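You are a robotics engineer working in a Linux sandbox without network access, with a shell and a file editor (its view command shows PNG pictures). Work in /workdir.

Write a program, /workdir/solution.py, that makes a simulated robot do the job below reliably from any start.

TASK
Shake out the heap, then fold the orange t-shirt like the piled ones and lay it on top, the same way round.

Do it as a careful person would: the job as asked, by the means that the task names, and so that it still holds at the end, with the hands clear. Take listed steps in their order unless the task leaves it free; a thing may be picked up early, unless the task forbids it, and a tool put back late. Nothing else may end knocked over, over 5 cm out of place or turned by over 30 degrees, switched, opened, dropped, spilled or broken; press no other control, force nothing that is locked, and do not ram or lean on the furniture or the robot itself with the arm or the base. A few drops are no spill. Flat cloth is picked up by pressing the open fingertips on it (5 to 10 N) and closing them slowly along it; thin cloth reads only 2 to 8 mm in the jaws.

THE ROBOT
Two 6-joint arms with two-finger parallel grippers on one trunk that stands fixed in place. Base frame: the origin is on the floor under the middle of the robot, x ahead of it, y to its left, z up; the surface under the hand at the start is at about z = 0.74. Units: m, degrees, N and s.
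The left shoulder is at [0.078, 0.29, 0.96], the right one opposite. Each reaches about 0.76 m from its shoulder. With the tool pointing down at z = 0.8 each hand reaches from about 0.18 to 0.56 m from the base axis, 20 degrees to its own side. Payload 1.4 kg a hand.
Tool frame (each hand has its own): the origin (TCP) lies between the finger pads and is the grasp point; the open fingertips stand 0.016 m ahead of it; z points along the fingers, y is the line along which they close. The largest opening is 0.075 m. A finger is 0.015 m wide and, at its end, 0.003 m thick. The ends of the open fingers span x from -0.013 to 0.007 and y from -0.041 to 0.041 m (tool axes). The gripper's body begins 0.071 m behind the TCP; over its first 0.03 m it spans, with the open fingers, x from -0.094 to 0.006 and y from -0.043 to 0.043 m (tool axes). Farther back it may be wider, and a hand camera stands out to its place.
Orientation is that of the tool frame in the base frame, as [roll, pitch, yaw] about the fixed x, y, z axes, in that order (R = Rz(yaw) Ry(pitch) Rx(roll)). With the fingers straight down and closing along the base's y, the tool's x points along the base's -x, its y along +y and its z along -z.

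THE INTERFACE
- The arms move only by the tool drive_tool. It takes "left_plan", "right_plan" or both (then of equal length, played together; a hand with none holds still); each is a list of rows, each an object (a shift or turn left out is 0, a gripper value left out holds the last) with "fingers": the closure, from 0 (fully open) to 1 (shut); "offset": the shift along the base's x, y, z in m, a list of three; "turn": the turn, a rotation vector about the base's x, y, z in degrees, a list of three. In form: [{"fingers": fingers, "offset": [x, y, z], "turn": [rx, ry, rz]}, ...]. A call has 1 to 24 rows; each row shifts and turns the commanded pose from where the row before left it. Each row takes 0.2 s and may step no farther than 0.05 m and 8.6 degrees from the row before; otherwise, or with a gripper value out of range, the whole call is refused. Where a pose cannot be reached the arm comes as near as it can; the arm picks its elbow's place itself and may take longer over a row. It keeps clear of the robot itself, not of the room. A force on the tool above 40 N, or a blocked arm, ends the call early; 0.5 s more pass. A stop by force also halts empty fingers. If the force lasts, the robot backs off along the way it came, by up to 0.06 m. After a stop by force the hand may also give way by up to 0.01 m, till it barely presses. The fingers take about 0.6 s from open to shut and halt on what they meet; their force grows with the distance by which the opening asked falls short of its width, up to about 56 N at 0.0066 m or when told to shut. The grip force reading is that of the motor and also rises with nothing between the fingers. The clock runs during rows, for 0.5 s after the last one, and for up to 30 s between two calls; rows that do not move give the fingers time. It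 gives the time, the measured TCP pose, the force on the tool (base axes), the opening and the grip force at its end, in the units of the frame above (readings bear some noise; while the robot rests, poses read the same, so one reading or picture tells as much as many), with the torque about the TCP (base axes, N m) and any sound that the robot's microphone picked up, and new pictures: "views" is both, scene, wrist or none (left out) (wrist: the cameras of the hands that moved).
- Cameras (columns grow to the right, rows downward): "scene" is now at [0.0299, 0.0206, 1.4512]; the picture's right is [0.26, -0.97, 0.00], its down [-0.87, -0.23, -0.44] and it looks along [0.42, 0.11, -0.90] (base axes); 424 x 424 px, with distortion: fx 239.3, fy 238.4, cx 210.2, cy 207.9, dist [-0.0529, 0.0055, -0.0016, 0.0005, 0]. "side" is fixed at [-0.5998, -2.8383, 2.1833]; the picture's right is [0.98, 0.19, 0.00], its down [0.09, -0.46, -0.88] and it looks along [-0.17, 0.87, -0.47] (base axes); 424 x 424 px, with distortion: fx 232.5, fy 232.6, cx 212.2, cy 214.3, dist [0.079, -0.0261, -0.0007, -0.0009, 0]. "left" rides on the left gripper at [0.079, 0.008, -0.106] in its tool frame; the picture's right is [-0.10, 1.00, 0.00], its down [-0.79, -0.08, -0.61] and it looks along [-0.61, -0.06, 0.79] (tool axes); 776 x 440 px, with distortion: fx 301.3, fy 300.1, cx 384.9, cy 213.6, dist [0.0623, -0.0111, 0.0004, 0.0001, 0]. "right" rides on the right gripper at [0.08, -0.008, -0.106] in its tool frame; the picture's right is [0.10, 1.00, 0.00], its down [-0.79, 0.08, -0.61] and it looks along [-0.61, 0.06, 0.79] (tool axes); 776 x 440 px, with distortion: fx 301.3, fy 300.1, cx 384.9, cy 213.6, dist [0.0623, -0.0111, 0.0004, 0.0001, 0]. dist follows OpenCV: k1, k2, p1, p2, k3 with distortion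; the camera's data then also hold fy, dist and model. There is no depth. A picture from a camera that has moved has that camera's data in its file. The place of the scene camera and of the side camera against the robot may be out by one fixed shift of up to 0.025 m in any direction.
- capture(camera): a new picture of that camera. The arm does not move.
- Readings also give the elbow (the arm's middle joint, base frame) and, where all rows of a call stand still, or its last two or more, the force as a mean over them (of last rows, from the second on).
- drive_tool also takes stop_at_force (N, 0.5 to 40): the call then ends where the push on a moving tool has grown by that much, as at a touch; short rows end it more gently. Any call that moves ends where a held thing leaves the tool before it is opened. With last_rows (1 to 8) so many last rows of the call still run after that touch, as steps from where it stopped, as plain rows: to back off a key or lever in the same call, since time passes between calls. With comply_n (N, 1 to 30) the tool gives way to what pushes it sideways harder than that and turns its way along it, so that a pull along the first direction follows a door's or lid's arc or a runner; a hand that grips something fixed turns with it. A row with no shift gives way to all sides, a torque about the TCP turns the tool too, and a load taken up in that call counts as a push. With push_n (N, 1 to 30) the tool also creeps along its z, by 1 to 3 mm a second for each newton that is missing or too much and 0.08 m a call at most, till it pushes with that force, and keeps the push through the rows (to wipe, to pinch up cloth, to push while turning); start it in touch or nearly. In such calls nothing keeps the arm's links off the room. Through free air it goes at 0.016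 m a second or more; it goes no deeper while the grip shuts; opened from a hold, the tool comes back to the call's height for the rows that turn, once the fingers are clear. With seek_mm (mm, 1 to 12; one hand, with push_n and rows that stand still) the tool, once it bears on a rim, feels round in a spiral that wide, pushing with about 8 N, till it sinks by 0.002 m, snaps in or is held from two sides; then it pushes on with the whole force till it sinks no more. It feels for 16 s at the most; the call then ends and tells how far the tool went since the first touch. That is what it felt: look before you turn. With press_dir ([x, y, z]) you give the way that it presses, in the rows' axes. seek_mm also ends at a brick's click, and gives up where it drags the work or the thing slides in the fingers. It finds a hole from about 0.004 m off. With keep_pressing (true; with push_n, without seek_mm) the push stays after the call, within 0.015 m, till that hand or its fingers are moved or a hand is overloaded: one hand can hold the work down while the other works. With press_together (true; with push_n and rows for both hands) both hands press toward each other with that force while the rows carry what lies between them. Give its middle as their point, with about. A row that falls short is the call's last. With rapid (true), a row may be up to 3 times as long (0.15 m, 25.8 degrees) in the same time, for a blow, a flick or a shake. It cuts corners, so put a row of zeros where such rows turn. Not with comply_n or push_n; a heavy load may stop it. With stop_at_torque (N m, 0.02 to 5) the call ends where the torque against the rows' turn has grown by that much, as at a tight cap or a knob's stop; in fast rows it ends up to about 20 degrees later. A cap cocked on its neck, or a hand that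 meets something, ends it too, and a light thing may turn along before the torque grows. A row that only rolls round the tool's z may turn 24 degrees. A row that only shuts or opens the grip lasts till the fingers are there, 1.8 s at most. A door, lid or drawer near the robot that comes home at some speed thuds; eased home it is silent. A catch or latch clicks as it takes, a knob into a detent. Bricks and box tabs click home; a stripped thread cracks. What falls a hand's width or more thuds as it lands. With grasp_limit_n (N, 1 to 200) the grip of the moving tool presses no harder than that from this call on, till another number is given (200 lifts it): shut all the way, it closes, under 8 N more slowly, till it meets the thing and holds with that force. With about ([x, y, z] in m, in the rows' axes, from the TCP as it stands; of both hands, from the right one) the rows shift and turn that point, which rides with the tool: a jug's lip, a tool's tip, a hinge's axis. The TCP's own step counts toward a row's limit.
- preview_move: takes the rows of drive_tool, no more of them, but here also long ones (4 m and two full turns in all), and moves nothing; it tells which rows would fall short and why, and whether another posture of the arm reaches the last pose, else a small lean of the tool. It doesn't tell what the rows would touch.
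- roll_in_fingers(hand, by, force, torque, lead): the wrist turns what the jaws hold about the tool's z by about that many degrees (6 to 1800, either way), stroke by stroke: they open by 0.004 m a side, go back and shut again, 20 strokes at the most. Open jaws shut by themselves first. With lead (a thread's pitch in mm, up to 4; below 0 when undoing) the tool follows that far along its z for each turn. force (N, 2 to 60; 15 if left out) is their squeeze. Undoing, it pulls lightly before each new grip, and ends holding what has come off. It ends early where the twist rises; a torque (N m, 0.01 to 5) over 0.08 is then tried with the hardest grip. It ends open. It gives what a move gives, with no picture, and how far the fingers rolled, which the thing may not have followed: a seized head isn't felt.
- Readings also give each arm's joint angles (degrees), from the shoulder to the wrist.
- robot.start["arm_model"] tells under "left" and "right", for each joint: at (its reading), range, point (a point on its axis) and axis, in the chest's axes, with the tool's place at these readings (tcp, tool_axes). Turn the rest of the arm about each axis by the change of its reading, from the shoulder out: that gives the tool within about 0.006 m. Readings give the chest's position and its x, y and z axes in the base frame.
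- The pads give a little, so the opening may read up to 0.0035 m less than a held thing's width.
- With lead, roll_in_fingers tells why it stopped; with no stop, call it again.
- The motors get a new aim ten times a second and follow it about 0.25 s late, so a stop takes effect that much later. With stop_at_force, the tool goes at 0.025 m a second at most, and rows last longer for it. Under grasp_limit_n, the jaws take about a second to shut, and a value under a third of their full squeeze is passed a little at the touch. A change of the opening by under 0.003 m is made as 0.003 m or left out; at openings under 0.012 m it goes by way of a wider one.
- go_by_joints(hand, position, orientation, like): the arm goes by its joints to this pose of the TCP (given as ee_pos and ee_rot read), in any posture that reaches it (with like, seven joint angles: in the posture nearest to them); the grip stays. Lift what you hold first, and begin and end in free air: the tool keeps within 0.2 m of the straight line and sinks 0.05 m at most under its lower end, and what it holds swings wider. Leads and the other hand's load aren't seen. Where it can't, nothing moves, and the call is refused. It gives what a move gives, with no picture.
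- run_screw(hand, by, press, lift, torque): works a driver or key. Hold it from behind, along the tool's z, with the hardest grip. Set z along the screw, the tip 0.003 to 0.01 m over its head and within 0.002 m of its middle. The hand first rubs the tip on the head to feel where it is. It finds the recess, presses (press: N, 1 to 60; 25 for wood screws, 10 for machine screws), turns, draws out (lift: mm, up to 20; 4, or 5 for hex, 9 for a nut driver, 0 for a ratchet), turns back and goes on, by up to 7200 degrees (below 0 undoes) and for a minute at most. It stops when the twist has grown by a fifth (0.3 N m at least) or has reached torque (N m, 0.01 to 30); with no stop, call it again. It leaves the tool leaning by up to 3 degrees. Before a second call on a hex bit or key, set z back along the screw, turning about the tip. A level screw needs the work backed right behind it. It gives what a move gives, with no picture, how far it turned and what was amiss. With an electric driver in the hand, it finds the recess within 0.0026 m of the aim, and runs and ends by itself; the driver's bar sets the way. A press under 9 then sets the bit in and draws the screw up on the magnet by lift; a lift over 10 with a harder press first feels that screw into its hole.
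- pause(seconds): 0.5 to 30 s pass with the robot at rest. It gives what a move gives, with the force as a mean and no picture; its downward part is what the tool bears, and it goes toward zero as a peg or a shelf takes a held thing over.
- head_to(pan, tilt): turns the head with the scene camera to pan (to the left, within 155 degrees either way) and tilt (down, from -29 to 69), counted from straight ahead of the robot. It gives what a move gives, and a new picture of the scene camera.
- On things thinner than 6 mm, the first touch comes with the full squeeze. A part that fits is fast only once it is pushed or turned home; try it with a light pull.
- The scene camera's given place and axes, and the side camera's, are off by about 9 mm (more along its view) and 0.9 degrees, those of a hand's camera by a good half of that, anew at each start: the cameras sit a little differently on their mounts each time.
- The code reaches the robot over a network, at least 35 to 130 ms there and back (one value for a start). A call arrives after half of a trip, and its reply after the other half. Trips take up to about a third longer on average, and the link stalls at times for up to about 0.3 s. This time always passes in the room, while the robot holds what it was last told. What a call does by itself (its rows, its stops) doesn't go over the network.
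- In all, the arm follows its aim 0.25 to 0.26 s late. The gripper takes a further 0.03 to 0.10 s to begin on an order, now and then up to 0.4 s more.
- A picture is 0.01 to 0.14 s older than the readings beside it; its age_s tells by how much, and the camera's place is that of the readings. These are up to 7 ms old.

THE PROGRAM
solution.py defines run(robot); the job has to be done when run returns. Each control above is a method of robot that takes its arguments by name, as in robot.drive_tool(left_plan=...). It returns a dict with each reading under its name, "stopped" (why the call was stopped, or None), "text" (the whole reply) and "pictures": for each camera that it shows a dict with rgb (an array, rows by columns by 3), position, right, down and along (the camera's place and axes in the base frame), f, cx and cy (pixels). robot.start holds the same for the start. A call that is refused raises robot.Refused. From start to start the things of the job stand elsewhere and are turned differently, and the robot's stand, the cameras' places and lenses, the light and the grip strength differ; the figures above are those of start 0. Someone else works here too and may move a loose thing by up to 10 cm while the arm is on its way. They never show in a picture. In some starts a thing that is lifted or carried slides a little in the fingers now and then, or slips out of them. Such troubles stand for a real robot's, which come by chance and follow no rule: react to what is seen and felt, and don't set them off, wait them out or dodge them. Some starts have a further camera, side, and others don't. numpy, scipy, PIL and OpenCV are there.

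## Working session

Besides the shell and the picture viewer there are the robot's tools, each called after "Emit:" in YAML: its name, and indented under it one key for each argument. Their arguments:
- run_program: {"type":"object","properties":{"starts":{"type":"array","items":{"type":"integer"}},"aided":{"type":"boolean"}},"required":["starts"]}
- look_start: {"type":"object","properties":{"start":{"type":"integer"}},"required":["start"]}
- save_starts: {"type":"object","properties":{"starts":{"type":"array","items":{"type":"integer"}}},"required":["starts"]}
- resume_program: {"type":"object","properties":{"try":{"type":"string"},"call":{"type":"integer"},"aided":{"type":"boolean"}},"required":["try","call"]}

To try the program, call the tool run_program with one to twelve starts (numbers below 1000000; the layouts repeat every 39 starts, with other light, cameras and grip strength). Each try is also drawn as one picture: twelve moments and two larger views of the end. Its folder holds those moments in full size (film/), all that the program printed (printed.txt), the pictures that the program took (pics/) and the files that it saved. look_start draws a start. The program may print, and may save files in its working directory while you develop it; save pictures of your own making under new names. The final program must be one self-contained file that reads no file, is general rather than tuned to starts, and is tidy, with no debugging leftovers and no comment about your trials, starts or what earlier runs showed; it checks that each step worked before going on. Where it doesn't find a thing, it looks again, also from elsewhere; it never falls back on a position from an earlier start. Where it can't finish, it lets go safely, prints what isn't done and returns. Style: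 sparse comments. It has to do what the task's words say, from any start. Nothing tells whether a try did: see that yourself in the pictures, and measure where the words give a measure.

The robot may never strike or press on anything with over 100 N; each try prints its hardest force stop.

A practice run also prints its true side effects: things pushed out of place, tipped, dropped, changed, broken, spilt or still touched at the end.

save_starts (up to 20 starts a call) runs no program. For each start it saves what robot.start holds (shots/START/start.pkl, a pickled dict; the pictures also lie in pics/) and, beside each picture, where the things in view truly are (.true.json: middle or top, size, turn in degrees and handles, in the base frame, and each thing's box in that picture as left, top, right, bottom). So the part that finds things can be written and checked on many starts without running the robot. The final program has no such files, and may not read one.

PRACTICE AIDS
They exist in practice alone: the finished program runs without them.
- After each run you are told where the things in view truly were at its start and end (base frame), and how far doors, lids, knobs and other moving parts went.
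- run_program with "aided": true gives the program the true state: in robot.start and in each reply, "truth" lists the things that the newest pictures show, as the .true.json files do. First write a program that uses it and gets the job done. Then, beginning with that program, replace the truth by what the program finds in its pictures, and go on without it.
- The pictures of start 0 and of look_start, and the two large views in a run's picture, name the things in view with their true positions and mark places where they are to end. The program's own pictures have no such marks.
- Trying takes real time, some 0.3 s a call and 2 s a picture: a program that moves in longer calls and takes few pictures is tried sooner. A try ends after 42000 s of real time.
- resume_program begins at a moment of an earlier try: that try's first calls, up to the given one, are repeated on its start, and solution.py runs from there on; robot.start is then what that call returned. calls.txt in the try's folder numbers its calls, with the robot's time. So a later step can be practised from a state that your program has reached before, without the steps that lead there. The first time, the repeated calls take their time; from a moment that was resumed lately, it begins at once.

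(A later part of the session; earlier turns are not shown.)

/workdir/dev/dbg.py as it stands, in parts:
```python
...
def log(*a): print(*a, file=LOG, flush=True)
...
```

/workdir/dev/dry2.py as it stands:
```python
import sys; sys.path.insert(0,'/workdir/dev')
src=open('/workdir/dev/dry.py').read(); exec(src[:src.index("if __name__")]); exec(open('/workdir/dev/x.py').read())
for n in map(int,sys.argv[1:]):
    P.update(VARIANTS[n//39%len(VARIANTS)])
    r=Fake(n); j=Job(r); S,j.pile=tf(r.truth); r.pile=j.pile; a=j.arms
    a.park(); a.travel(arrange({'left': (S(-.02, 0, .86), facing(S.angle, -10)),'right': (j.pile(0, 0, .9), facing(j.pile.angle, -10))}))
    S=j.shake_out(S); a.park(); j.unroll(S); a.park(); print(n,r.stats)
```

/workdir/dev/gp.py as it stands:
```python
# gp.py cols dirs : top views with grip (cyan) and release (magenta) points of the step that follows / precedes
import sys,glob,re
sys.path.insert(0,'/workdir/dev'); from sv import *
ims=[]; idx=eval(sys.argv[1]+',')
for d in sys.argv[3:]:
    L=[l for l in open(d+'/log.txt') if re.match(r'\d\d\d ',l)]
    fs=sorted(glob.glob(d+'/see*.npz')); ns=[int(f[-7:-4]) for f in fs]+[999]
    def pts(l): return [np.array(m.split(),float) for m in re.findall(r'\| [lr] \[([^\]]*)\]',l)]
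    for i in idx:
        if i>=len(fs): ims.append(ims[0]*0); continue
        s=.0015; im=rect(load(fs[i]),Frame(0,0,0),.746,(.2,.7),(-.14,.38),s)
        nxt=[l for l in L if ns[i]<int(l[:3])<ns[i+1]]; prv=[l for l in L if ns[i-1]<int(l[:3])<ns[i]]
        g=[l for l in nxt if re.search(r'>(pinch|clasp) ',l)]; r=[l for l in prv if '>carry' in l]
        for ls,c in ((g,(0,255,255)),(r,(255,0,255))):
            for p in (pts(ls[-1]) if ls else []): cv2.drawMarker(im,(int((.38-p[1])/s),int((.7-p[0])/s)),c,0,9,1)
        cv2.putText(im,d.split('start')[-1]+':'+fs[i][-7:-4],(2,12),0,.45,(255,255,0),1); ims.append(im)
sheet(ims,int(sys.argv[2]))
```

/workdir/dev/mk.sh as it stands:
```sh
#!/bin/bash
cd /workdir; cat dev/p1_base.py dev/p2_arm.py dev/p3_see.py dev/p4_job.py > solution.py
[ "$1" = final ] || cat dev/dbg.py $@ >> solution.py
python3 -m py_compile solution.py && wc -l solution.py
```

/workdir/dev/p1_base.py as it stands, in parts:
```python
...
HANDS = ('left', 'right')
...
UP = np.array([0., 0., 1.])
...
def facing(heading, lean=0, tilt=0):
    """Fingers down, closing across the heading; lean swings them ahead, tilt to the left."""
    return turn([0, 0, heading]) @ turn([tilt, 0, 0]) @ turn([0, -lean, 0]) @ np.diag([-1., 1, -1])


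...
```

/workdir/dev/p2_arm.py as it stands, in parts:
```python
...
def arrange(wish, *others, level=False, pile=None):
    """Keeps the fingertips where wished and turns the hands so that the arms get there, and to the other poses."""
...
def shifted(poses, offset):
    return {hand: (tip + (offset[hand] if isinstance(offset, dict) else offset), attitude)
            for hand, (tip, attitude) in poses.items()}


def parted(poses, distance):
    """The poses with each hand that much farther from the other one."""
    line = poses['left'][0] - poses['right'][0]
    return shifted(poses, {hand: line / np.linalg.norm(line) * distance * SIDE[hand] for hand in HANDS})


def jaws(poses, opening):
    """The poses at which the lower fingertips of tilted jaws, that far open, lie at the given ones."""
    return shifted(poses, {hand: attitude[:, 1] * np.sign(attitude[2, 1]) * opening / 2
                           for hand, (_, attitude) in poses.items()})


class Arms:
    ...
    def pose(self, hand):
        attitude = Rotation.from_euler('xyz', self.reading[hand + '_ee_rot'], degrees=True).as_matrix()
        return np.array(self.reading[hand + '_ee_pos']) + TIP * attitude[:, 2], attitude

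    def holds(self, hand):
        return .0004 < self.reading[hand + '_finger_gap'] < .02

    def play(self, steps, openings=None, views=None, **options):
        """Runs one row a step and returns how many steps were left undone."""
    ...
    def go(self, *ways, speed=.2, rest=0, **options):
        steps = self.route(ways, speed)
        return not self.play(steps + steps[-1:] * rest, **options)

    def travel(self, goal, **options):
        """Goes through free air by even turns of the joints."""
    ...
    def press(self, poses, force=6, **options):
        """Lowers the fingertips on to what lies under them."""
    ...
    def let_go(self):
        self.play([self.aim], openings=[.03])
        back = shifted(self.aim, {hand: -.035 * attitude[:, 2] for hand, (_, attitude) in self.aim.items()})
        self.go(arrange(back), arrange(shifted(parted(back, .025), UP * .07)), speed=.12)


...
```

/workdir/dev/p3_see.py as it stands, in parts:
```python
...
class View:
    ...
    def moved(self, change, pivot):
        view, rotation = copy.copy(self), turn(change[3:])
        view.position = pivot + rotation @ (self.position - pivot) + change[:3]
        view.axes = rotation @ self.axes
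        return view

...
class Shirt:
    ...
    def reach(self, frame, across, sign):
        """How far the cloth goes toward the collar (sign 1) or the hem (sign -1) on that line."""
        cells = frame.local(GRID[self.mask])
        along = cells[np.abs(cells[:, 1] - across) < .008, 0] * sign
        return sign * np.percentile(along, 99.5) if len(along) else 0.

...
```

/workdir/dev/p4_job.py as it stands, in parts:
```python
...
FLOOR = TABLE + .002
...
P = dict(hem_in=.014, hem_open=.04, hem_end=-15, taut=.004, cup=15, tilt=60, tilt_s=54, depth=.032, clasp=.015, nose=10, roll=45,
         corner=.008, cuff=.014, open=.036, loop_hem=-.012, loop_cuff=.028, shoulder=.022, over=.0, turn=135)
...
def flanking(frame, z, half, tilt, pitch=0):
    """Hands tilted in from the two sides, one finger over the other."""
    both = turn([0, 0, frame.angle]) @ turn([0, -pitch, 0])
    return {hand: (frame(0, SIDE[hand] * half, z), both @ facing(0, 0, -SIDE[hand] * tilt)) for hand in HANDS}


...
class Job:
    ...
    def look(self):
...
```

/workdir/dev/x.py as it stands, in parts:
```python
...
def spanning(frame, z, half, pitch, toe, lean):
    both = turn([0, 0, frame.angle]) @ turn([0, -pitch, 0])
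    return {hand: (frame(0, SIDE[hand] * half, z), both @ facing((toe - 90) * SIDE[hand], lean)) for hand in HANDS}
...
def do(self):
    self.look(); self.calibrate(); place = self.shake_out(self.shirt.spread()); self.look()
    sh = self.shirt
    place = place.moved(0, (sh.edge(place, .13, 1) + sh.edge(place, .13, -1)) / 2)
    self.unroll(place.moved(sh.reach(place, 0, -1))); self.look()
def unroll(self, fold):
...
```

Emit:
run_program:
  starts: [1,7,10,40,46,49,79,85,88]
  aided: true

```text
start 1: the program ran to its end; ended at 59 s after 24 calls; force stops 0; side effects: none; picture: runs/029_start1/film.png
truly, at the start (base frame, m): orange baby t-shirt middle [0.498, 0.038, 0.742], its own corners (two of the hem, then the upper outer ends) [[0.31, 0.165, 0.742], [0.321, -0.104, 0.744], [0.594, -0.167, 0.743], [0.576, 0.251, 0.743]], the middle of its top edge [0.658, 0.045, 0.742], 100% lying open; folded teal t-shirt middle [0.431, -0.394, 0.794], turned -63.0 degrees; folded blue t-shirt middle [0.433, -0.39, 0.774], turned -63.0 degrees; folded cream t-shirt middle [0.432, -0.393, 0.754], turned -64.0 degrees; clothes tray middle [0.432, -0.393, 0.746], turned -63.0 degrees
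truly, at the end (base frame, m): orange baby t-shirt middle [0.355, 0.077, 0.745], its own corners (two of the hem, then the upper outer ends) [[0.538, 0.184, 0.742], [0.5, -0.077, 0.746], [0.255, -0.106, 0.758], [0.308, 0.283, 0.749]], the middle of its top edge [0.32, 0.085, 0.753], 82% lying open; folded teal t-shirt middle [0.431, -0.394, 0.794], turned -63.0 degrees; folded blue t-shirt middle [0.433, -0.39, 0.774], turned -63.0 degrees; folded cream t-shirt middle [0.432, -0.393, 0.754], turned -64.0 degrees; clothes tray middle [0.432, -0.393, 0.746], turned -63.0 degrees

start 7: the program ran to its end; ended at 56 s after 24 calls; force stops 0; side effects: none; picture: runs/029_start7/film.png
truly, at the start (base frame, m): orange baby t-shirt middle [0.445, 0.087, 0.742], its own corners (two of the hem, then the upper outer ends) [[0.227, 0.146, 0.742], [0.325, -0.104, 0.744], [0.603, -0.075, 0.743], [0.45, 0.314, 0.743]], the middle of its top edge [0.595, 0.147, 0.742], 100% lying open; folded teal t-shirt middle [0.385, -0.342, 0.794], turned -74.0 degrees; folded blue t-shirt middle [0.389, -0.335, 0.774], turned -74.0 degrees; folded cream t-shirt middle [0.387, -0.338, 0.754], turned -75.0 degrees; clothes tray middle [0.386, -0.341, 0.746], turned -74.0 degrees
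truly, at the end (base frame, m): orange baby t-shirt middle [0.349, 0.097, 0.746], its own corners (two of the hem, then the upper outer ends) [[0.492, 0.254, 0.742], [0.533, -0.006, 0.75], [0.315, -0.096, 0.755], [0.254, 0.274, 0.749]], the middle of its top edge [0.281, 0.08, 0.75], 84% lying open; folded teal t-shirt middle [0.385, -0.342, 0.794], turned -74.0 degrees; folded blue t-shirt middle [0.389, -0.335, 0.774], turned -74.0 degrees; folded cream t-shirt middle [0.387, -0.338, 0.754], turned -75.0 degrees; clothes tray middle [0.386, -0.341, 0.746], turned -74.0 degrees

start 10: the program ran to its end; ended at 56 s after 24 calls; force stops 0; side effects: none; picture: runs/029_start10/film.png
truly, at the start (base frame, m): orange baby t-shirt middle [0.402, 0.195, 0.742], its own corners (two of the hem, then the upper outer ends) [[0.199, 0.295, 0.742], [0.248, 0.03, 0.744], [0.526, 0.005, 0.743], [0.451, 0.416, 0.743]], the middle of its top edge [0.561, 0.224, 0.742], 100% lying open; folded teal t-shirt middle [0.368, -0.249, 0.794], turned -89.0 degrees; folded blue t-shirt middle [0.373, -0.247, 0.774], turned -89.0 degrees; folded cream t-shirt middle [0.369, -0.251, 0.754], turned -90.0 degrees; clothes tray middle [0.369, -0.248, 0.746], turned -89.0 degrees
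truly, at the end (base frame, m): orange baby t-shirt middle [0.341, 0.088, 0.746], its own corners (two of the hem, then the upper outer ends) [[0.48, 0.243, 0.742], [0.52, -0.012, 0.746], [0.304, -0.11, 0.756], [0.259, 0.266, 0.755]], the middle of its top edge [0.309, 0.085, 0.755], 78% lying open; folded teal t-shirt middle [0.368, -0.249, 0.794], turned -89.0 degrees; folded blue t-shirt middle [0.373, -0.247, 0.774], turned -89.0 degrees; folded cream t-shirt middle [0.369, -0.251, 0.754], turned -90.0 degrees; clothes tray middle [0.369, -0.248, 0.746], turned -89.0 degrees

start 40: the program ran to its end; ended at 59 s after 25 calls; force stops 0; side effects: none; picture: runs/029_start40/film.png
truly, at the start (base frame, m): orange baby t-shirt middle [0.498, 0.038, 0.742], its own corners (two of the hem, then the upper outer ends) [[0.31, 0.165, 0.742], [0.321, -0.104, 0.744], [0.594, -0.167, 0.743], [0.576, 0.251, 0.743]], the middle of its top edge [0.658, 0.045, 0.742], 100% lying open; folded teal t-shirt middle [0.431, -0.394, 0.794], turned -63.0 degrees; folded blue t-shirt middle [0.433, -0.39, 0.774], turned -63.0 degrees; folded cream t-shirt middle [0.432, -0.393, 0.754], turned -64.0 degrees; clothes tray middle [0.432, -0.393, 0.746], turned -63.0 degrees
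truly, at the end (base frame, m): orange baby t-shirt middle [0.425, 0.1, 0.744], its own corners (two of the hem, then the upper outer ends) [[0.61, 0.226, 0.742], [0.585, -0.032, 0.75], [0.335, -0.084, 0.752], [0.34, 0.289, 0.743]], the middle of its top edge [0.284, 0.085, 0.752], 92% lying open; folded teal t-shirt middle [0.431, -0.394, 0.794], turned -63.0 degrees; folded blue t-shirt middle [0.433, -0.39, 0.774], turned -63.0 degrees; folded cream t-shirt middle [0.432, -0.393, 0.754], turned -64.0 degrees; clothes tray middle [0.432, -0.393, 0.746], turned -63.0 degrees

start 46: the program ran to its end; ended at 56 s after 24 calls; force stops 0; side effects: none; picture: runs/029_start46/film.png
truly, at the start (base frame, m): orange baby t-shirt middle [0.445, 0.087, 0.742], its own corners (two of the hem, then the upper outer ends) [[0.227, 0.146, 0.742], [0.325, -0.104, 0.744], [0.603, -0.075, 0.743], [0.45, 0.314, 0.743]], the middle of its top edge [0.595, 0.147, 0.742], 100% lying open; folded teal t-shirt middle [0.385, -0.342, 0.794], turned -74.0 degrees; folded blue t-shirt middle [0.389, -0.335, 0.774], turned -74.0 degrees; folded cream t-shirt middle [0.387, -0.338, 0.754], turned -75.0 degrees; clothes tray middle [0.386, -0.341, 0.746], turned -74.0 degrees
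truly, at the end (base frame, m): orange baby t-shirt middle [0.438, 0.099, 0.744], its own corners (two of the hem, then the upper outer ends) [[0.615, 0.234, 0.742], [0.612, -0.024, 0.751], [0.379, -0.085, 0.759], [0.345, 0.291, 0.745]], the middle of its top edge [0.288, 0.085, 0.747], 95% lying open; folded teal t-shirt middle [0.385, -0.342, 0.794], turned -74.0 degrees; folded blue t-shirt middle [0.389, -0.335, 0.774], turned -74.0 degrees; folded cream t-shirt middle [0.387, -0.338, 0.754], turned -75.0 degrees; clothes tray middle [0.386, -0.341, 0.746], turned -74.0 degrees

start 49: the program ran to its end; ended at 56 s after 24 calls; force stops 0; side effects: none; picture: runs/029_start49/film.png
truly, at the start (base frame, m): orange baby t-shirt middle [0.402, 0.195, 0.742], its own corners (two of the hem, then the upper outer ends) [[0.199, 0.295, 0.742], [0.248, 0.03, 0.744], [0.526, 0.005, 0.743], [0.451, 0.416, 0.743]], the middle of its top edge [0.561, 0.224, 0.742], 100% lying open; folded teal t-shirt middle [0.368, -0.249, 0.794], turned -89.0 degrees; folded blue t-shirt middle [0.373, -0.247, 0.774], turned -89.0 degrees; folded cream t-shirt middle [0.369, -0.251, 0.754], turned -90.0 degrees; clothes tray middle [0.369, -0.248, 0.746], turned -89.0 degrees
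truly, at the end (base frame, m): orange baby t-shirt middle [0.409, 0.09, 0.745], its own corners (two of the hem, then the upper outer ends) [[0.562, 0.243, 0.742], [0.595, -0.016, 0.744], [0.342, -0.111, 0.747], [0.303, 0.271, 0.756]], the middle of its top edge [0.342, 0.067, 0.763], 86% lying open; folded teal t-shirt middle [0.368, -0.249, 0.794], turned -89.0 degrees; folded blue t-shirt middle [0.373, -0.247, 0.774], turned -89.0 degrees; folded cream t-shirt middle [0.369, -0.251, 0.754], turned -90.0 degrees; clothes tray middle [0.369, -0.248, 0.746], turned -89.0 degrees

start 79: the program ran to its end; ended at 67 s after 26 calls; force stops 0; side effects: none; picture: runs/029_start79/film.png
truly, at the start (base frame, m): orange baby t-shirt middle [0.498, 0.038, 0.742], its own corners (two of the hem, then the upper outer ends) [[0.31, 0.165, 0.742], [0.321, -0.104, 0.744], [0.594, -0.167, 0.743], [0.576, 0.251, 0.743]], the middle of its top edge [0.658, 0.045, 0.742], 100% lying open; folded teal t-shirt middle [0.431, -0.394, 0.794], turned -63.0 degrees; folded blue t-shirt middle [0.433, -0.39, 0.774], turned -63.0 degrees; folded cream t-shirt middle [0.432, -0.393, 0.754], turned -64.0 degrees; clothes tray middle [0.432, -0.393, 0.746], turned -63.0 degrees
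truly, at the end (base frame, m): orange baby t-shirt middle [0.445, 0.1, 0.743], its own corners (two of the hem, then the upper outer ends) [[0.619, 0.24, 0.742], [0.631, -0.023, 0.746], [0.367, -0.103, 0.75], [0.343, 0.295, 0.745]], the middle of its top edge [0.291, 0.095, 0.742], 100% lying open; folded teal t-shirt middle [0.431, -0.394, 0.794], turned -63.0 degrees; folded blue t-shirt middle [0.433, -0.39, 0.774], turned -63.0 degrees; folded cream t-shirt middle [0.432, -0.393, 0.754], turned -64.0 degrees; clothes tray middle [0.432, -0.393, 0.746], turned -63.0 degrees

start 85: the program ran to its end; ended at 72 s after 31 calls; force stops 0; side effects: none; picture: runs/029_start85/film.png
truly, at the start (base frame, m): orange baby t-shirt middle [0.445, 0.087, 0.742], its own corners (two of the hem, then the upper outer ends) [[0.227, 0.146, 0.742], [0.325, -0.104, 0.744], [0.603, -0.075, 0.743], [0.45, 0.314, 0.743]], the middle of its top edge [0.595, 0.146, 0.742], 100% lying open; folded teal t-shirt middle [0.385, -0.342, 0.794], turned -74.0 degrees; folded blue t-shirt middle [0.389, -0.335, 0.774], turned -74.0 degrees; folded cream t-shirt middle [0.387, -0.339, 0.754], turned -75.0 degrees; clothes tray middle [0.386, -0.341, 0.746], turned -75.0 degrees
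truly, at the end (base frame, m): orange baby t-shirt middle [0.392, 0.097, 0.747], its own corners (two of the hem, then the upper outer ends) [[0.473, 0.272, 0.752], [0.583, 0.072, 0.753], [0.388, -0.109, 0.744], [0.324, 0.258, 0.746]], the middle of its top edge [0.27, 0.05, 0.745], 80% lying open; folded teal t-shirt middle [0.385, -0.342, 0.794], turned -74.0 degrees; folded blue t-shirt middle [0.389, -0.335, 0.774], turned -74.0 degrees; folded cream t-shirt middle [0.387, -0.339, 0.754], turned -75.0 degrees; clothes tray middle [0.386, -0.341, 0.746], turned -75.0 degrees

start 88: the program ran to its end; ended at 64 s after 26 calls; force stops 0; side effects: none; picture: runs/029_start88/film.png
truly, at the start (base frame, m): orange baby t-shirt middle [0.402, 0.195, 0.742], its own corners (two of the hem, then the upper outer ends) [[0.199, 0.295, 0.742], [0.248, 0.03, 0.744], [0.526, 0.005, 0.743], [0.451, 0.416, 0.743]], the middle of its top edge [0.561, 0.223, 0.742], 100% lying open; folded teal t-shirt middle [0.368, -0.249, 0.794], turned -89.0 degrees; folded blue t-shirt middle [0.373, -0.247, 0.774], turned -89.0 degrees; folded cream t-shirt middle [0.369, -0.251, 0.754], turned -90.0 degrees; clothes tray middle [0.369, -0.249, 0.746], turned -89.0 degrees
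truly, at the end (base frame, m): orange baby t-shirt middle [0.426, 0.084, 0.745], its own corners (two of the hem, then the upper outer ends) [[0.595, 0.218, 0.75], [0.595, -0.046, 0.744], [0.338, -0.11, 0.752], [0.379, 0.276, 0.761]], the middle of its top edge [0.354, 0.063, 0.75], 85% lying open; folded teal t-shirt middle [0.368, -0.249, 0.794], turned -89.0 degrees; folded blue t-shirt middle [0.373, -0.247, 0.774], turned -89.0 degrees; folded cream t-shirt middle [0.369, -0.251, 0.754], turned -90.0 degrees; clothes tray middle [0.369, -0.249, 0.746], turned -89.0 degrees
```

```bash
cd /workdir; python3 dev/gp.py 2,3 6 runs/029_start{1,7,10,40,46,49,79,85,88}; python3 - <<'E'
import cv2
a=cv2.imread('/workdir/m.png'); cv2.imwrite('/workdir/m.png',cv2.resize(a,None,fx=.75,fy=.75,interpolation=cv2.INTER_AREA))
E
```

```text
(no output)
```

View /workdir/m.png

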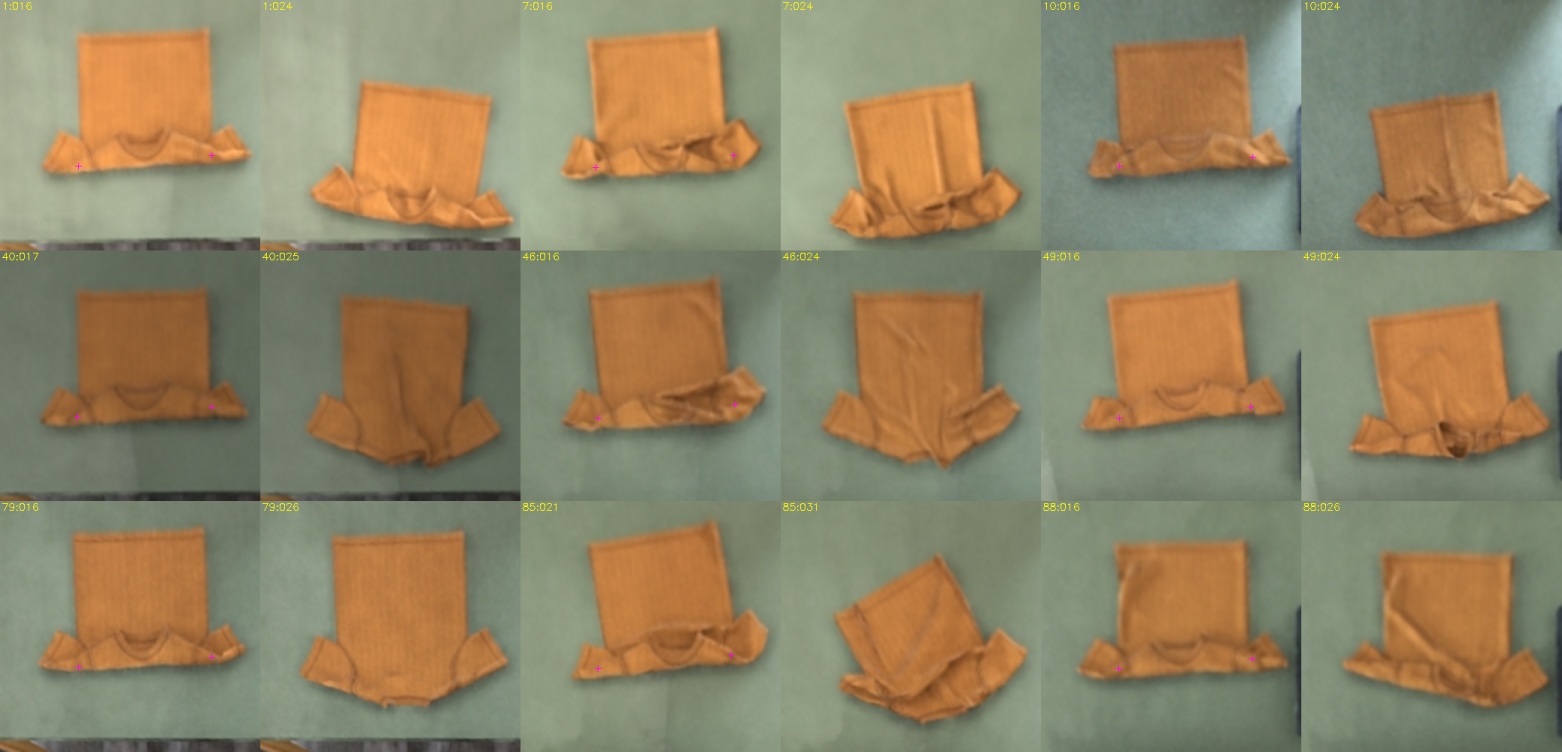

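```bash
cd /workdir; for n in 79 85 88; do echo == $n; grep -E "unroll" runs/029_start$n/log.txt | sed -n 2,6p | cut -c4-190; done; cat dev/wp.py; python3 dev/wp.py right 3 -3,-2,-1 runs/029_start{79,85,88}
```

```text
== 79
 unroll                       t=48/234 | l [0.421 0.145 0.784] e[ 5 -1  6] F[-2  1  3] g0.0297 | r [0.429 0.038 0.786] e[3 2 8] F[ 0 -1  2] g0.0297
 unroll>press                 t=49/244 | l [0.415 0.147 0.75 ] e[ 4 -2  8] F[-1  1  5] g0.0297 | r [0.423 0.033 0.746] e[2 3 9] F[0 0 2] g0.0297
 unroll                       t=56/300 | l [0.415 0.146 0.75 ] e[ 5 -4  9] F[-2  1  4] g0.0025 | r [0.423 0.033 0.745] e[2 3 8] F[-3 -2  2] g0.0021
 unroll                       t=58/310 | l [0.368 0.141 0.789] e[ 0  0 -3] F[ 4  0 -1] g0.0023 | r [0.375 0.032 0.787] e[-2  0 -5] F[6 3 0] g0.0021
 unroll                       t=60/319 | l [0.311 0.134 0.76 ] e[ 3 -2  3] F[3 0 0] g0.0023 | r [0.318 0.028 0.756] e[ 1  1 -1] F[2 2 0] g0.0021
== 85
 unroll                       t=53/237 | l [0.413 0.139 0.782] e[ 3 -1  4] F[2 0 2] g0.0296 | r [0.422 0.033 0.782] e[2 2 4] F[-1 -1  2] g0.0299
 unroll>press                 t=54/247 | l [0.407 0.141 0.747] e[ 3 -2  6] F[0 0 2] g0.0296 | r [0.419 0.03  0.751] e[ 5  7 13] F[-1 -1  4] g0.0298
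 unroll                       t=61/298 | l [0.407 0.141 0.747] e[ 3 -3  5] F[0 0 2] g0.0025 | r [0.419 0.032 0.751] e[ 5  8 13] F[-3 -2  5] g0.0045
 unroll                       t=63/309 | l [0.361 0.134 0.789] e[ 1 -1 -3] F[ 4  0 -2] g0.0025 | r [0.367 0.026 0.786] e[-2  0 -6] F[ 7  4 -1] g0.0026
 unroll                       t=65/321 | l [0.306 0.128 0.759] e[ 5 -2  2] F[2 0 2] g0.0025 | r [0.313 0.024 0.756] e[ 3  3 -1] F[3 1 0] g0.0026
== 88
 unroll                       t=44/192 | l [0.407 0.14  0.784] e[3 0 6] F[1 1 2] g0.0298 | r [0.417 0.033 0.785] e[3 2 7] F[1 1 1] g0.0304
 unroll>press                 t=46/200 | l [0.401 0.144 0.748] e[ 3 -1  6] F[-1  1  2] g0.0298 | r [0.412 0.029 0.75 ] e[ 4  5 12] F[-2 -2  4] g0.0304
 unroll                       t=53/265 | l [0.4   0.144 0.745] e[1 0 4] F[-1  0  1] g0.0000 | r [0.412 0.03  0.75 ] e[ 4  6 13] F[-2 -2  4] g0.0048
 unroll                       t=55/277 | l [0.355 0.136 0.791] e[ 0  0 -1] F[4 0 0] g0.0000 | r [0.364 0.026 0.788] e[ 0  0 -4] F[ 5  2 -1] g0.0031
 unroll                       t=57/287 | l [0.298 0.129 0.761] e[ 3 -3  4] F[2 0 0] g0.0000 | r [0.307 0.023 0.757] e[3 2 0] F[3 1 0] g0.0031
# wp.py cam cols crop 'idx,...' dirs : pictures of a camera by index
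import sys,glob,cv2,numpy as np
cam,cols,idx=sys.argv[1],int(sys.argv[2]),eval(sys.argv[3]+','); ims=[]
for d in sys.argv[4:]:
    fs=sorted(glob.glob(d+f'/pics/*_{cam}.png'))
    for i in idx:
        f=fs[min(i,len(fs)-1)]; a=cv2.imread(f); a=(a[60:330,180:590] if cam!='scene' else a[90:290,90:340]).copy()
        if cam=='scene': a=cv2.resize(a,None,fx=1.4,fy=1.4)
        else: a=cv2.resize(a,None,fx=.85,fy=.85,interpolation=cv2.INTER_AREA)
        cv2.putText(a,d.split('start')[-1]+':'+f.split('/')[-1][:3],(2,14),0,.5,(0,255,255),1); ims.append(a)
while len(ims)%cols: ims.append(ims[0]*0)
cv2.imwrite('/workdir/m.png',np.vstack([np.hstack(ims[i:i+cols]) for i in range(0,len(ims),cols)]))
```

View /workdir/m.png

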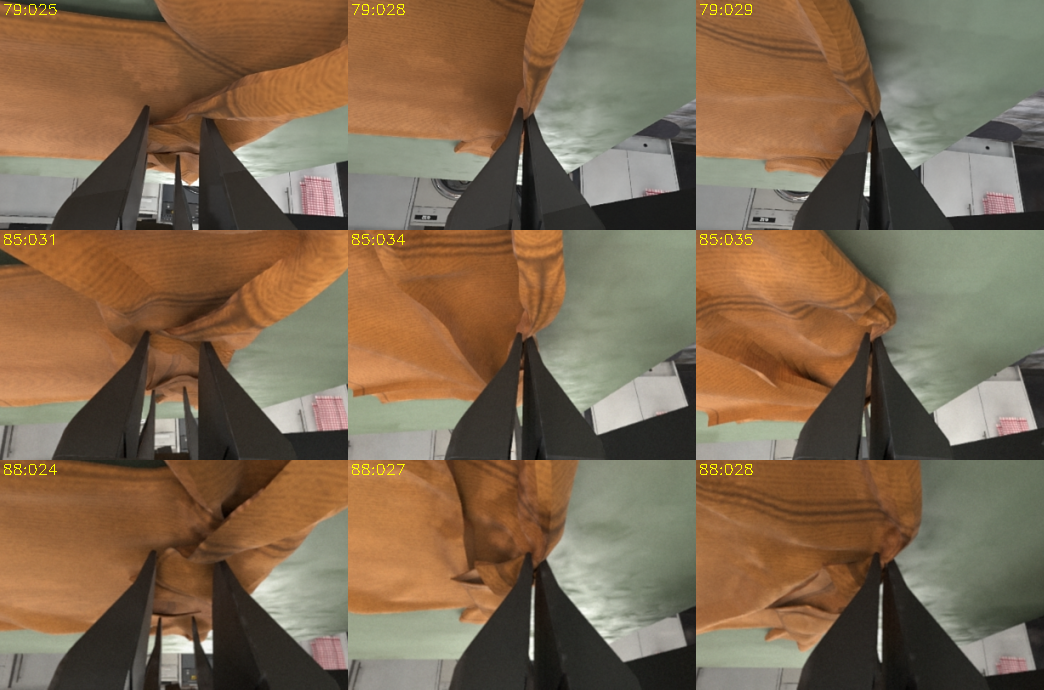

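```bash
cd /workdir; sed -n '/def narrow/,/def shake_out/p' dev/p4_hang.py | cut -c1-170; grep -l narrow runs/*/log.txt | tr '\n' ' '
```

```text
    def narrow(self, shirt):
        """Lifts the shirt along one side, shakes it and lays it down so that both sides go under."""
        side = min((1, -1), key=lambda s: compromise(in_line(shirt.moved(0, s * P['u']), FLOOR, (15, 10)), True)[1])
        grip, place = shirt.moved(0, side * P['u']), Frame(.46, .14, 20)
        held = self.take(in_line(grip, FLOOR, (15, 10)))

        def over(across, height, taper=0):
            poses = in_line(place.moved(0, side * across), TABLE + height, (25, 15), .005)
            return shifted(poses, {'left': (side * place.axes[1] - UP) * taper, 'right': 0})

        self.carry(shifted(held, UP * .06 - side * shirt.axes[1] * .01),
                   in_line(grip.toward(place.moved(0, side * .092), .5), .92, (25, 15), .005), over(.092, .32))
        high = arrange(over(.092, .35))
        low = shifted(high, -UP * .045)
        self.arms.play([high, low] * 3 + [low] * 3, rapid=True)
        back, end, h = P['turn'], P['end'], P['height']
        self.carry(over(.032, .26), over(-.028, .19), over(back, h, P['taper']), speed=.15)
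        self.carry(over(back + (end - back) * .4, h - .01, P['taper'] / 2), over(back + (end - back) * .75, h / 2 + .01),
                   over(end, .015), speed=.12)
        self.arms.let_go()
        return place

    def halve(self, strip, half):
        """Lifts the strip at its waist and lays it down doubled, the chest on top."""
        grip, half = strip.moved(P['waist']), half - .022
        held = self.take(opposed(grip, FLOOR + .003, half))
        half += .004
        if P['hang'] > .18:
            place = Frame(.32, .18, 15)
            self.carry(shifted(held, UP * .08), opposed(grip, TABLE + P['hang'], half),
                       opposed(place.moved(.18), TABLE + P['hang'], half, 10))
        else:
            place = grip
            self.carry(shifted(held, UP * .05), opposed(grip.moved(.06), TABLE + .13, half, 5),
                       opposed(grip.moved(.17), TABLE + P['hang'], half, 10), speed=.12)
        self.carry(*[opposed(place.moved(along), TABLE + height, half, pitch) for along, height, pitch in (
            (.17, .155, 10), (.09, .125, 20), (.03, .07, 30), (0, .02, 40))], speed=.12)
        self.arms.let_go()
        return place.moved(.08)

    def shake_out(self, shirt):
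runs/021_start19/log.txt runs/021_start4/log.txt runs/021_start43/log.txt runs/021_start58/log.txt runs/021_start8/log.txt runs/021_start86/log.txt runs/022_start82/log.txt runs/022_start85/log.txt runs/022_start86/log.txt runs/022_start97/log.txt 
```

```bash
cd /workdir; for d in runs/027_start{1,2,6,7,9,11} runs/029_start{7,46,85,10,49,88}; do echo -n "$d: "; grep -E ">pinch  " $d/log.txt | sed -E 's/.*\| l \[([^]]*)\].*\| r \[([^]]*)\].*/L \1 R \2/' | awk '{printf "L(%.2f,%.2f)%d R(%.2f,%.2f)%d | ", $2,$3,($4-.742)*1000,$6,$7,($8-.742)*1000}'; echo; done; cat dev/wfit.py | head -50
```

```text
runs/027_start1: L(0.33,0.13)41 R(0.34,-0.08)40 | L(0.33,0.14)3 R(0.34,-0.09)0 | L(0.60,0.04)41 R(0.39,-0.05)38 | L(0.59,0.05)6 R(0.39,-0.04)0 | L(0.60,0.19)40 R(0.39,0.26)44 | L(0.60,0.18)5 R(0.40,0.26)5 | 
runs/027_start2: L(0.34,0.27)39 R(0.37,0.06)41 | L(0.34,0.27)4 R(0.37,0.05)3 | L(0.61,0.06)43 R(0.44,-0.04)36 | L(0.61,0.06)10 R(0.44,-0.03)1 | L(0.60,0.20)43 R(0.40,0.25)41 | L(0.59,0.20)7 R(0.40,0.25)8 | 
runs/027_start6: L(0.29,0.30)38 R(0.25,0.08)38 | L(0.29,0.30)1 R(0.26,0.08)5 | L(0.60,0.04)36 R(0.39,-0.05)37 | L(0.60,0.04)4 R(0.39,-0.05)2 | L(0.60,0.19)41 R(0.39,0.26)43 | L(0.60,0.19)2 R(0.40,0.27)10 | 
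runs/027_start7: L(0.25,0.13)39 R(0.33,-0.08)38 | L(0.25,0.13)1 R(0.33,-0.08)3 | L(0.56,0.03)39 R(0.34,-0.04)38 | L(0.56,0.03)2 R(0.34,-0.04)5 | L(0.56,0.03)42 R(0.34,-0.04)35 | L(0.56,0.03)3 R(0.34,-0.04)5 | L(0.56,0.19)39 R(0.35,0.23)41 | L(0.56,0.19)0 R(0.35,0.23)14 | 
runs/027_start9: L(0.21,0.12)37 R(0.31,-0.08)39 | L(0.22,0.12)2 R(0.30,-0.08)3 | L(0.56,0.03)43 R(0.34,-0.02)35 | L(0.55,0.04)0 R(0.34,-0.01)10 | L(0.54,0.03)31 R(0.34,-0.02)41 | L(0.54,0.04)1 R(0.33,-0.01)9 | L(0.58,0.17)48 R(0.38,0.25)46 | L(0.57,0.17)0 R(0.38,0.26)21 | 
runs/027_start11: L(0.35,0.19)36 R(0.29,-0.02)39 | L(0.35,0.19)1 R(0.28,-0.03)2 | L(0.59,0.03)37 R(0.38,-0.03)35 | L(0.59,0.03)5 R(0.38,-0.02)4 | L(0.59,0.21)38 R(0.38,0.25)37 | L(0.59,0.21)3 R(0.38,0.26)8 | 
runs/029_start7: L(0.50,0.26)42 R(0.60,0.00)42 | L(0.49,0.26)-1 R(0.61,0.01)9 | 
runs/029_start46: L(0.50,0.26)40 R(0.60,0.01)44 | L(0.49,0.25)-1 R(0.61,0.01)9 | 
runs/029_start85: L(0.50,0.26)40 R(0.60,0.00)44 | L(0.49,0.25)-1 R(0.61,0.01)9 | L(0.50,0.26)38 R(0.60,0.01)40 | L(0.49,0.25)-1 R(0.60,0.01)8 | 
runs/029_start10: L(0.49,0.35)42 R(0.54,0.09)47 | L(0.48,0.35)-1 R(0.54,0.09)7 | 
runs/029_start49: L(0.49,0.35)41 R(0.54,0.09)45 | L(0.48,0.35)-1 R(0.54,0.09)7 | 
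runs/029_start88: L(0.49,0.35)41 R(0.54,0.09)42 | L(0.48,0.35)-1 R(0.54,0.09)7 | 
import pickle,numpy as np,cv2,sys,glob
sys.path.insert(0,'/workdir/dev'); from vis import project; from tpl import *
from scipy.spatial.transform import Rotation as Rot
half=[(.135,0),(.135,.204),(.169,.189),(.216,.264),(.113,.322),(.056,.349),(.047,.36),(.025,.348)]
OUT=np.array(half+[(0,.344)]+[(-u,v) for u,v in half[::-1]])
a=np.radians(np.arange(10)*36); r=np.where(np.arange(10)%2,.016,.04); STAR=np.c_[r*np.sin(a),.219+r*np.cos(a)]
def along(poly,step):
    P=[];N=[]
    for a,b in zip(poly,np.roll(poly,-1,0)):
        L=np.linalg.norm(b-a); n=max(1,int(L/step)); t=(np.arange(n)+.5)/n
        P+=list(a+np.outer(t,b-a)); N+=[np.array([b[1]-a[1],a[0]-b[0]])/L]*n
    return np.array(P),np.array(N)
def back(c,uv,z):
    K=np.array([[c['f'],0,c['cx']],[0,c['fy'],c['cy']],[0,0,1]]); xy=cv2.undistortPoints(np.asarray(uv,float).reshape(-1,1,2),K,np.array(c['dist']))[:,0]
    d=xy[:,:1]*c['right']+xy[:,1:]*c['down']+c['along']
    return c['position']+d*((z-c['position'][2])/d[:,2])[:,None]
def crossings(c,P,N,reach):
    t=np.linspace(-reach,reach,41); uv=project(c,P[:,None]+N[:,None]*t[:,None]); 
    f=cv2.GaussianBlur(c['rgb'].astype(np.float32),(0,0),.8)+3
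    s=cv2.remap(f,*uv.astype(np.float32).transpose(2,0,1),cv2.INTER_LINEAR,borderValue=(np.nan,)*3)
    w=np.clip(np.log(s[...,0]/s[...,1]),0,.36); g=np.nan_to_num(w[:,:-4]-w[:,4:]); k=g.argmax(1); i=np.arange(len(P))
    out=s[i,np.minimum(k+6,40)]; e=uv[i,k+2]; ok=(g[i,k]>.15)&(k>1)&(k<35)
    if c['rgb'].shape[1]>500: ok&=e[:,1]<165+np.maximum(abs(e[:,0]-c['cx'])-125,0)*1.1
    win=np.clip(k[:,None]+np.arange(-2,3),0,36); gw=np.maximum(g[i[:,None],win],0)**2; tt=(gw*t[win+2]).sum(1)/(gw.sum(1)+1e-9)
    return ok,project(c,P+N*tt[:,None])
def fit(c,P,N,pivot,x=np.zeros(6)):
    for reach in (.035,.025,.015,.008,.005):
        ok,uv=crossings(moved(c,x,pivot),P,N,reach)
        if ok.sum()<10: return x,0,0,np.ones(6)
        def res(x):
            m=moved(c,x,pivot); q=back(m,uv[ok],P[ok,2]); rng=np.linalg.norm(P[ok]-m['position'],axis=1)
            return np.r_[((q-P[ok])*N[ok]).sum(1)/(.0007+.006*rng**2/(m['position'][2]-.745)),x/[.02,.02,.02,6,6,6]]
        o=least_squares(res,x,x_scale=[.01]*3+[1]*3,loss='soft_l1'); x=o.x
    return x,ok.sum(),np.median(abs(o.fun)),np.sqrt(np.diag(np.linalg.inv(o.jac.T@o.jac)))
def tips(c,tip,R,gap):
    out=[]
    g=cv2.GaussianBlur(c['rgb'].astype(np.float32),(0,0),.7)
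    for s in(-1,1):
        u,v=project(c,tip+R@[.002,s*gap/2,0]).round().astype(int)
        w=g[v-40:v+40,u-30:u+30]; bg=np.median(w[:8].reshape(-1,3),0); fg=np.array([62,60,60.])
        m=(w.max(-1)<.62*bg.max())&(abs(np.log(w[...,0]/w[...,1]))<.15)
        n,L=cv2.connectedComponents(m.astype(np.uint8)); ls=L[-1][L[-1]>0]
        if not len(ls): return None
        m=L==np.bincount(ls).argmax(); r=np.argmax(m.any(1)); out.append((u-30+np.nonzero(m[r:r+3])[1].mean(),v-40+r))
    return np.array(out)
if __name__=='__main__':
  OBS=[]
  np.set_printoptions(precision=1,suppress=True,linewidth=200)
  for f in sorted(glob.glob('runs/017*/data.pkl')):
    D=pickle.load(open(f,'rb')); print(f)
```

```bash
cd /workdir; python3 - <<'E'
s=open('dev/x.py').read()
a=s.index("    self.unroll(place.moved"); 
s=s[:a]+'''    fold = sh.reach(place, 0, -1)
    self.unroll(place.moved(fold), .352 - (sh.reach(place, 0, 1) - fold)); self.look()
def nip(arms, poses, opening):
    arms.go(shifted(poses, UP * .035), openings=[opening])
    free = HANDS
    for height in np.arange(.014, -.014, -.0025):
        step = {hand: (poses[hand][0] + UP * height, poses[hand][1]) for hand in free}
        arms.play([step] * 3, openings=[opening, opening, 0])
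        free = [hand for hand in free if not arms.holds(hand)]
        if not free: return True
def unroll(self, fold, flap):
    arms = self.arms; log('flap', flap)
    if P['mode'] < 2:
        inset = (.032, .026)[P['mode']]
        def at(a, z, pitch=0):
            return flanking(fold.moved(a), z, .062, 10, pitch) if P['mode'] == 0 else spanning(fold.moved(a), z, .062, pitch, 0, 20)
        a = flap - inset
        poses = arrange(at(a, FLOOR), level=True, pile=self.pile)
        if P['mode'] == 0: poses = arrange(flanking(fold.moved(a), FLOOR, .062, 0), level=True)
        arms.travel(arrange(shifted(parted(poses, .025), UP * .1)), openings=[.03])
        nip(arms, poses, .026)
        arms.go(arrange(at(a * .8, FLOOR + .035)), arrange(at(0, FLOOR + .045, 10)), speed=.08, views='wrist')
        arms.go(arrange(at(-a * .8, FLOOR + .035, 20)), arrange(at(-a - .02, FLOOR + .012, 25)), speed=.08, views='wrist')
        arms.let_go()
    if P['mode'] == 2:
        def at(a, z, pitch): return {'left': (fold(.24, .0, FLOOR + .002), facing(fold.angle - 50, 40)), 'right': spanning(fold.moved(a), z, 0, pitch, 0, 15)['right']}
        def lower(poses, w): return {**poses, 'right': jaws(poses, w)['right']}
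        poses = arrange(at(flap + .005, FLOOR + .002, -45), at(flap - .04, FLOOR, -45), pile=self.pile)
        w = .03
        arms.travel(arrange(shifted(parted(poses, .025), UP * .1)), openings=[w])
        arms.go(shifted(lower(poses, w), UP * .03)); arms.press(lower(poses, w), 3, views='wrist')
        z = arms.pose('right')[0][2] - abs(poses['right'][1][2, 1]) * w / 2
        def tip(a, width, dz=0): return jaws({'right': (fold(a, 0, z + dz), poses['right'][1])}, width)
        arms.go(tip(flap + .005, w, -.004), tip(flap - .04, w, -.004), speed=.04, views='wrist')
        arms.play([tip(flap - .04, max(x, .01)) for x in (.024, .018, .01, .01)], openings=[.024, .018, 0])
        arms.go({'left': (arms.pose('left')[0] + UP * .08 + fold.axes[1] * .05, poses['left'][1])})
        a = flap - .04
        def one(a, z, pitch): return arrange({'right': at(a, z, pitch)['right']})
        arms.go(one(a * .8, FLOOR + .03, -30), one(0, FLOOR + .035, 0), speed=.08, views='wrist')
        arms.go(one(-a * .8, FLOOR + .03, 25), one(-a - .015, FLOOR + .014, 40), speed=.08, views='wrist')
        arms.let_go()
Job.unroll = unroll
Job.do = do
def closeup(spy): pass
'''
open('dev/x.py','w').write(s)
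s=open('dev/dry2.py').read()
s=s.replace("j.unroll(S)","j.unroll(S,.07)")
open('dev/dry2.py','w').write(s)
E
dev/mk.sh dev/x.py; python3 dev/dry2.py 1 10 40 49 79 88
```

```text
923 solution.pyTraceback (most recent call last):
  File "/workdir/dev/dry2.py", line 7, in <module>
    S=j.shake_out(S); a.park(); j.unroll(S,.07); a.park(); print(n,r.stats)
                                ~~~~~~~~^^^^^^^
  File "<string>", line 42, in unroll
NameError: name 'log' is not defined
```

```bash
cd /workdir; sed -i 's/^for n in map/log=lambda *a:0\nfor n in map/' dev/dry2.py; python3 dev/dry2.py 1 10 40 49 79 88
```

```text
1 {}
10 {}
40 {}
49 {}
79 {}
88 {}
```

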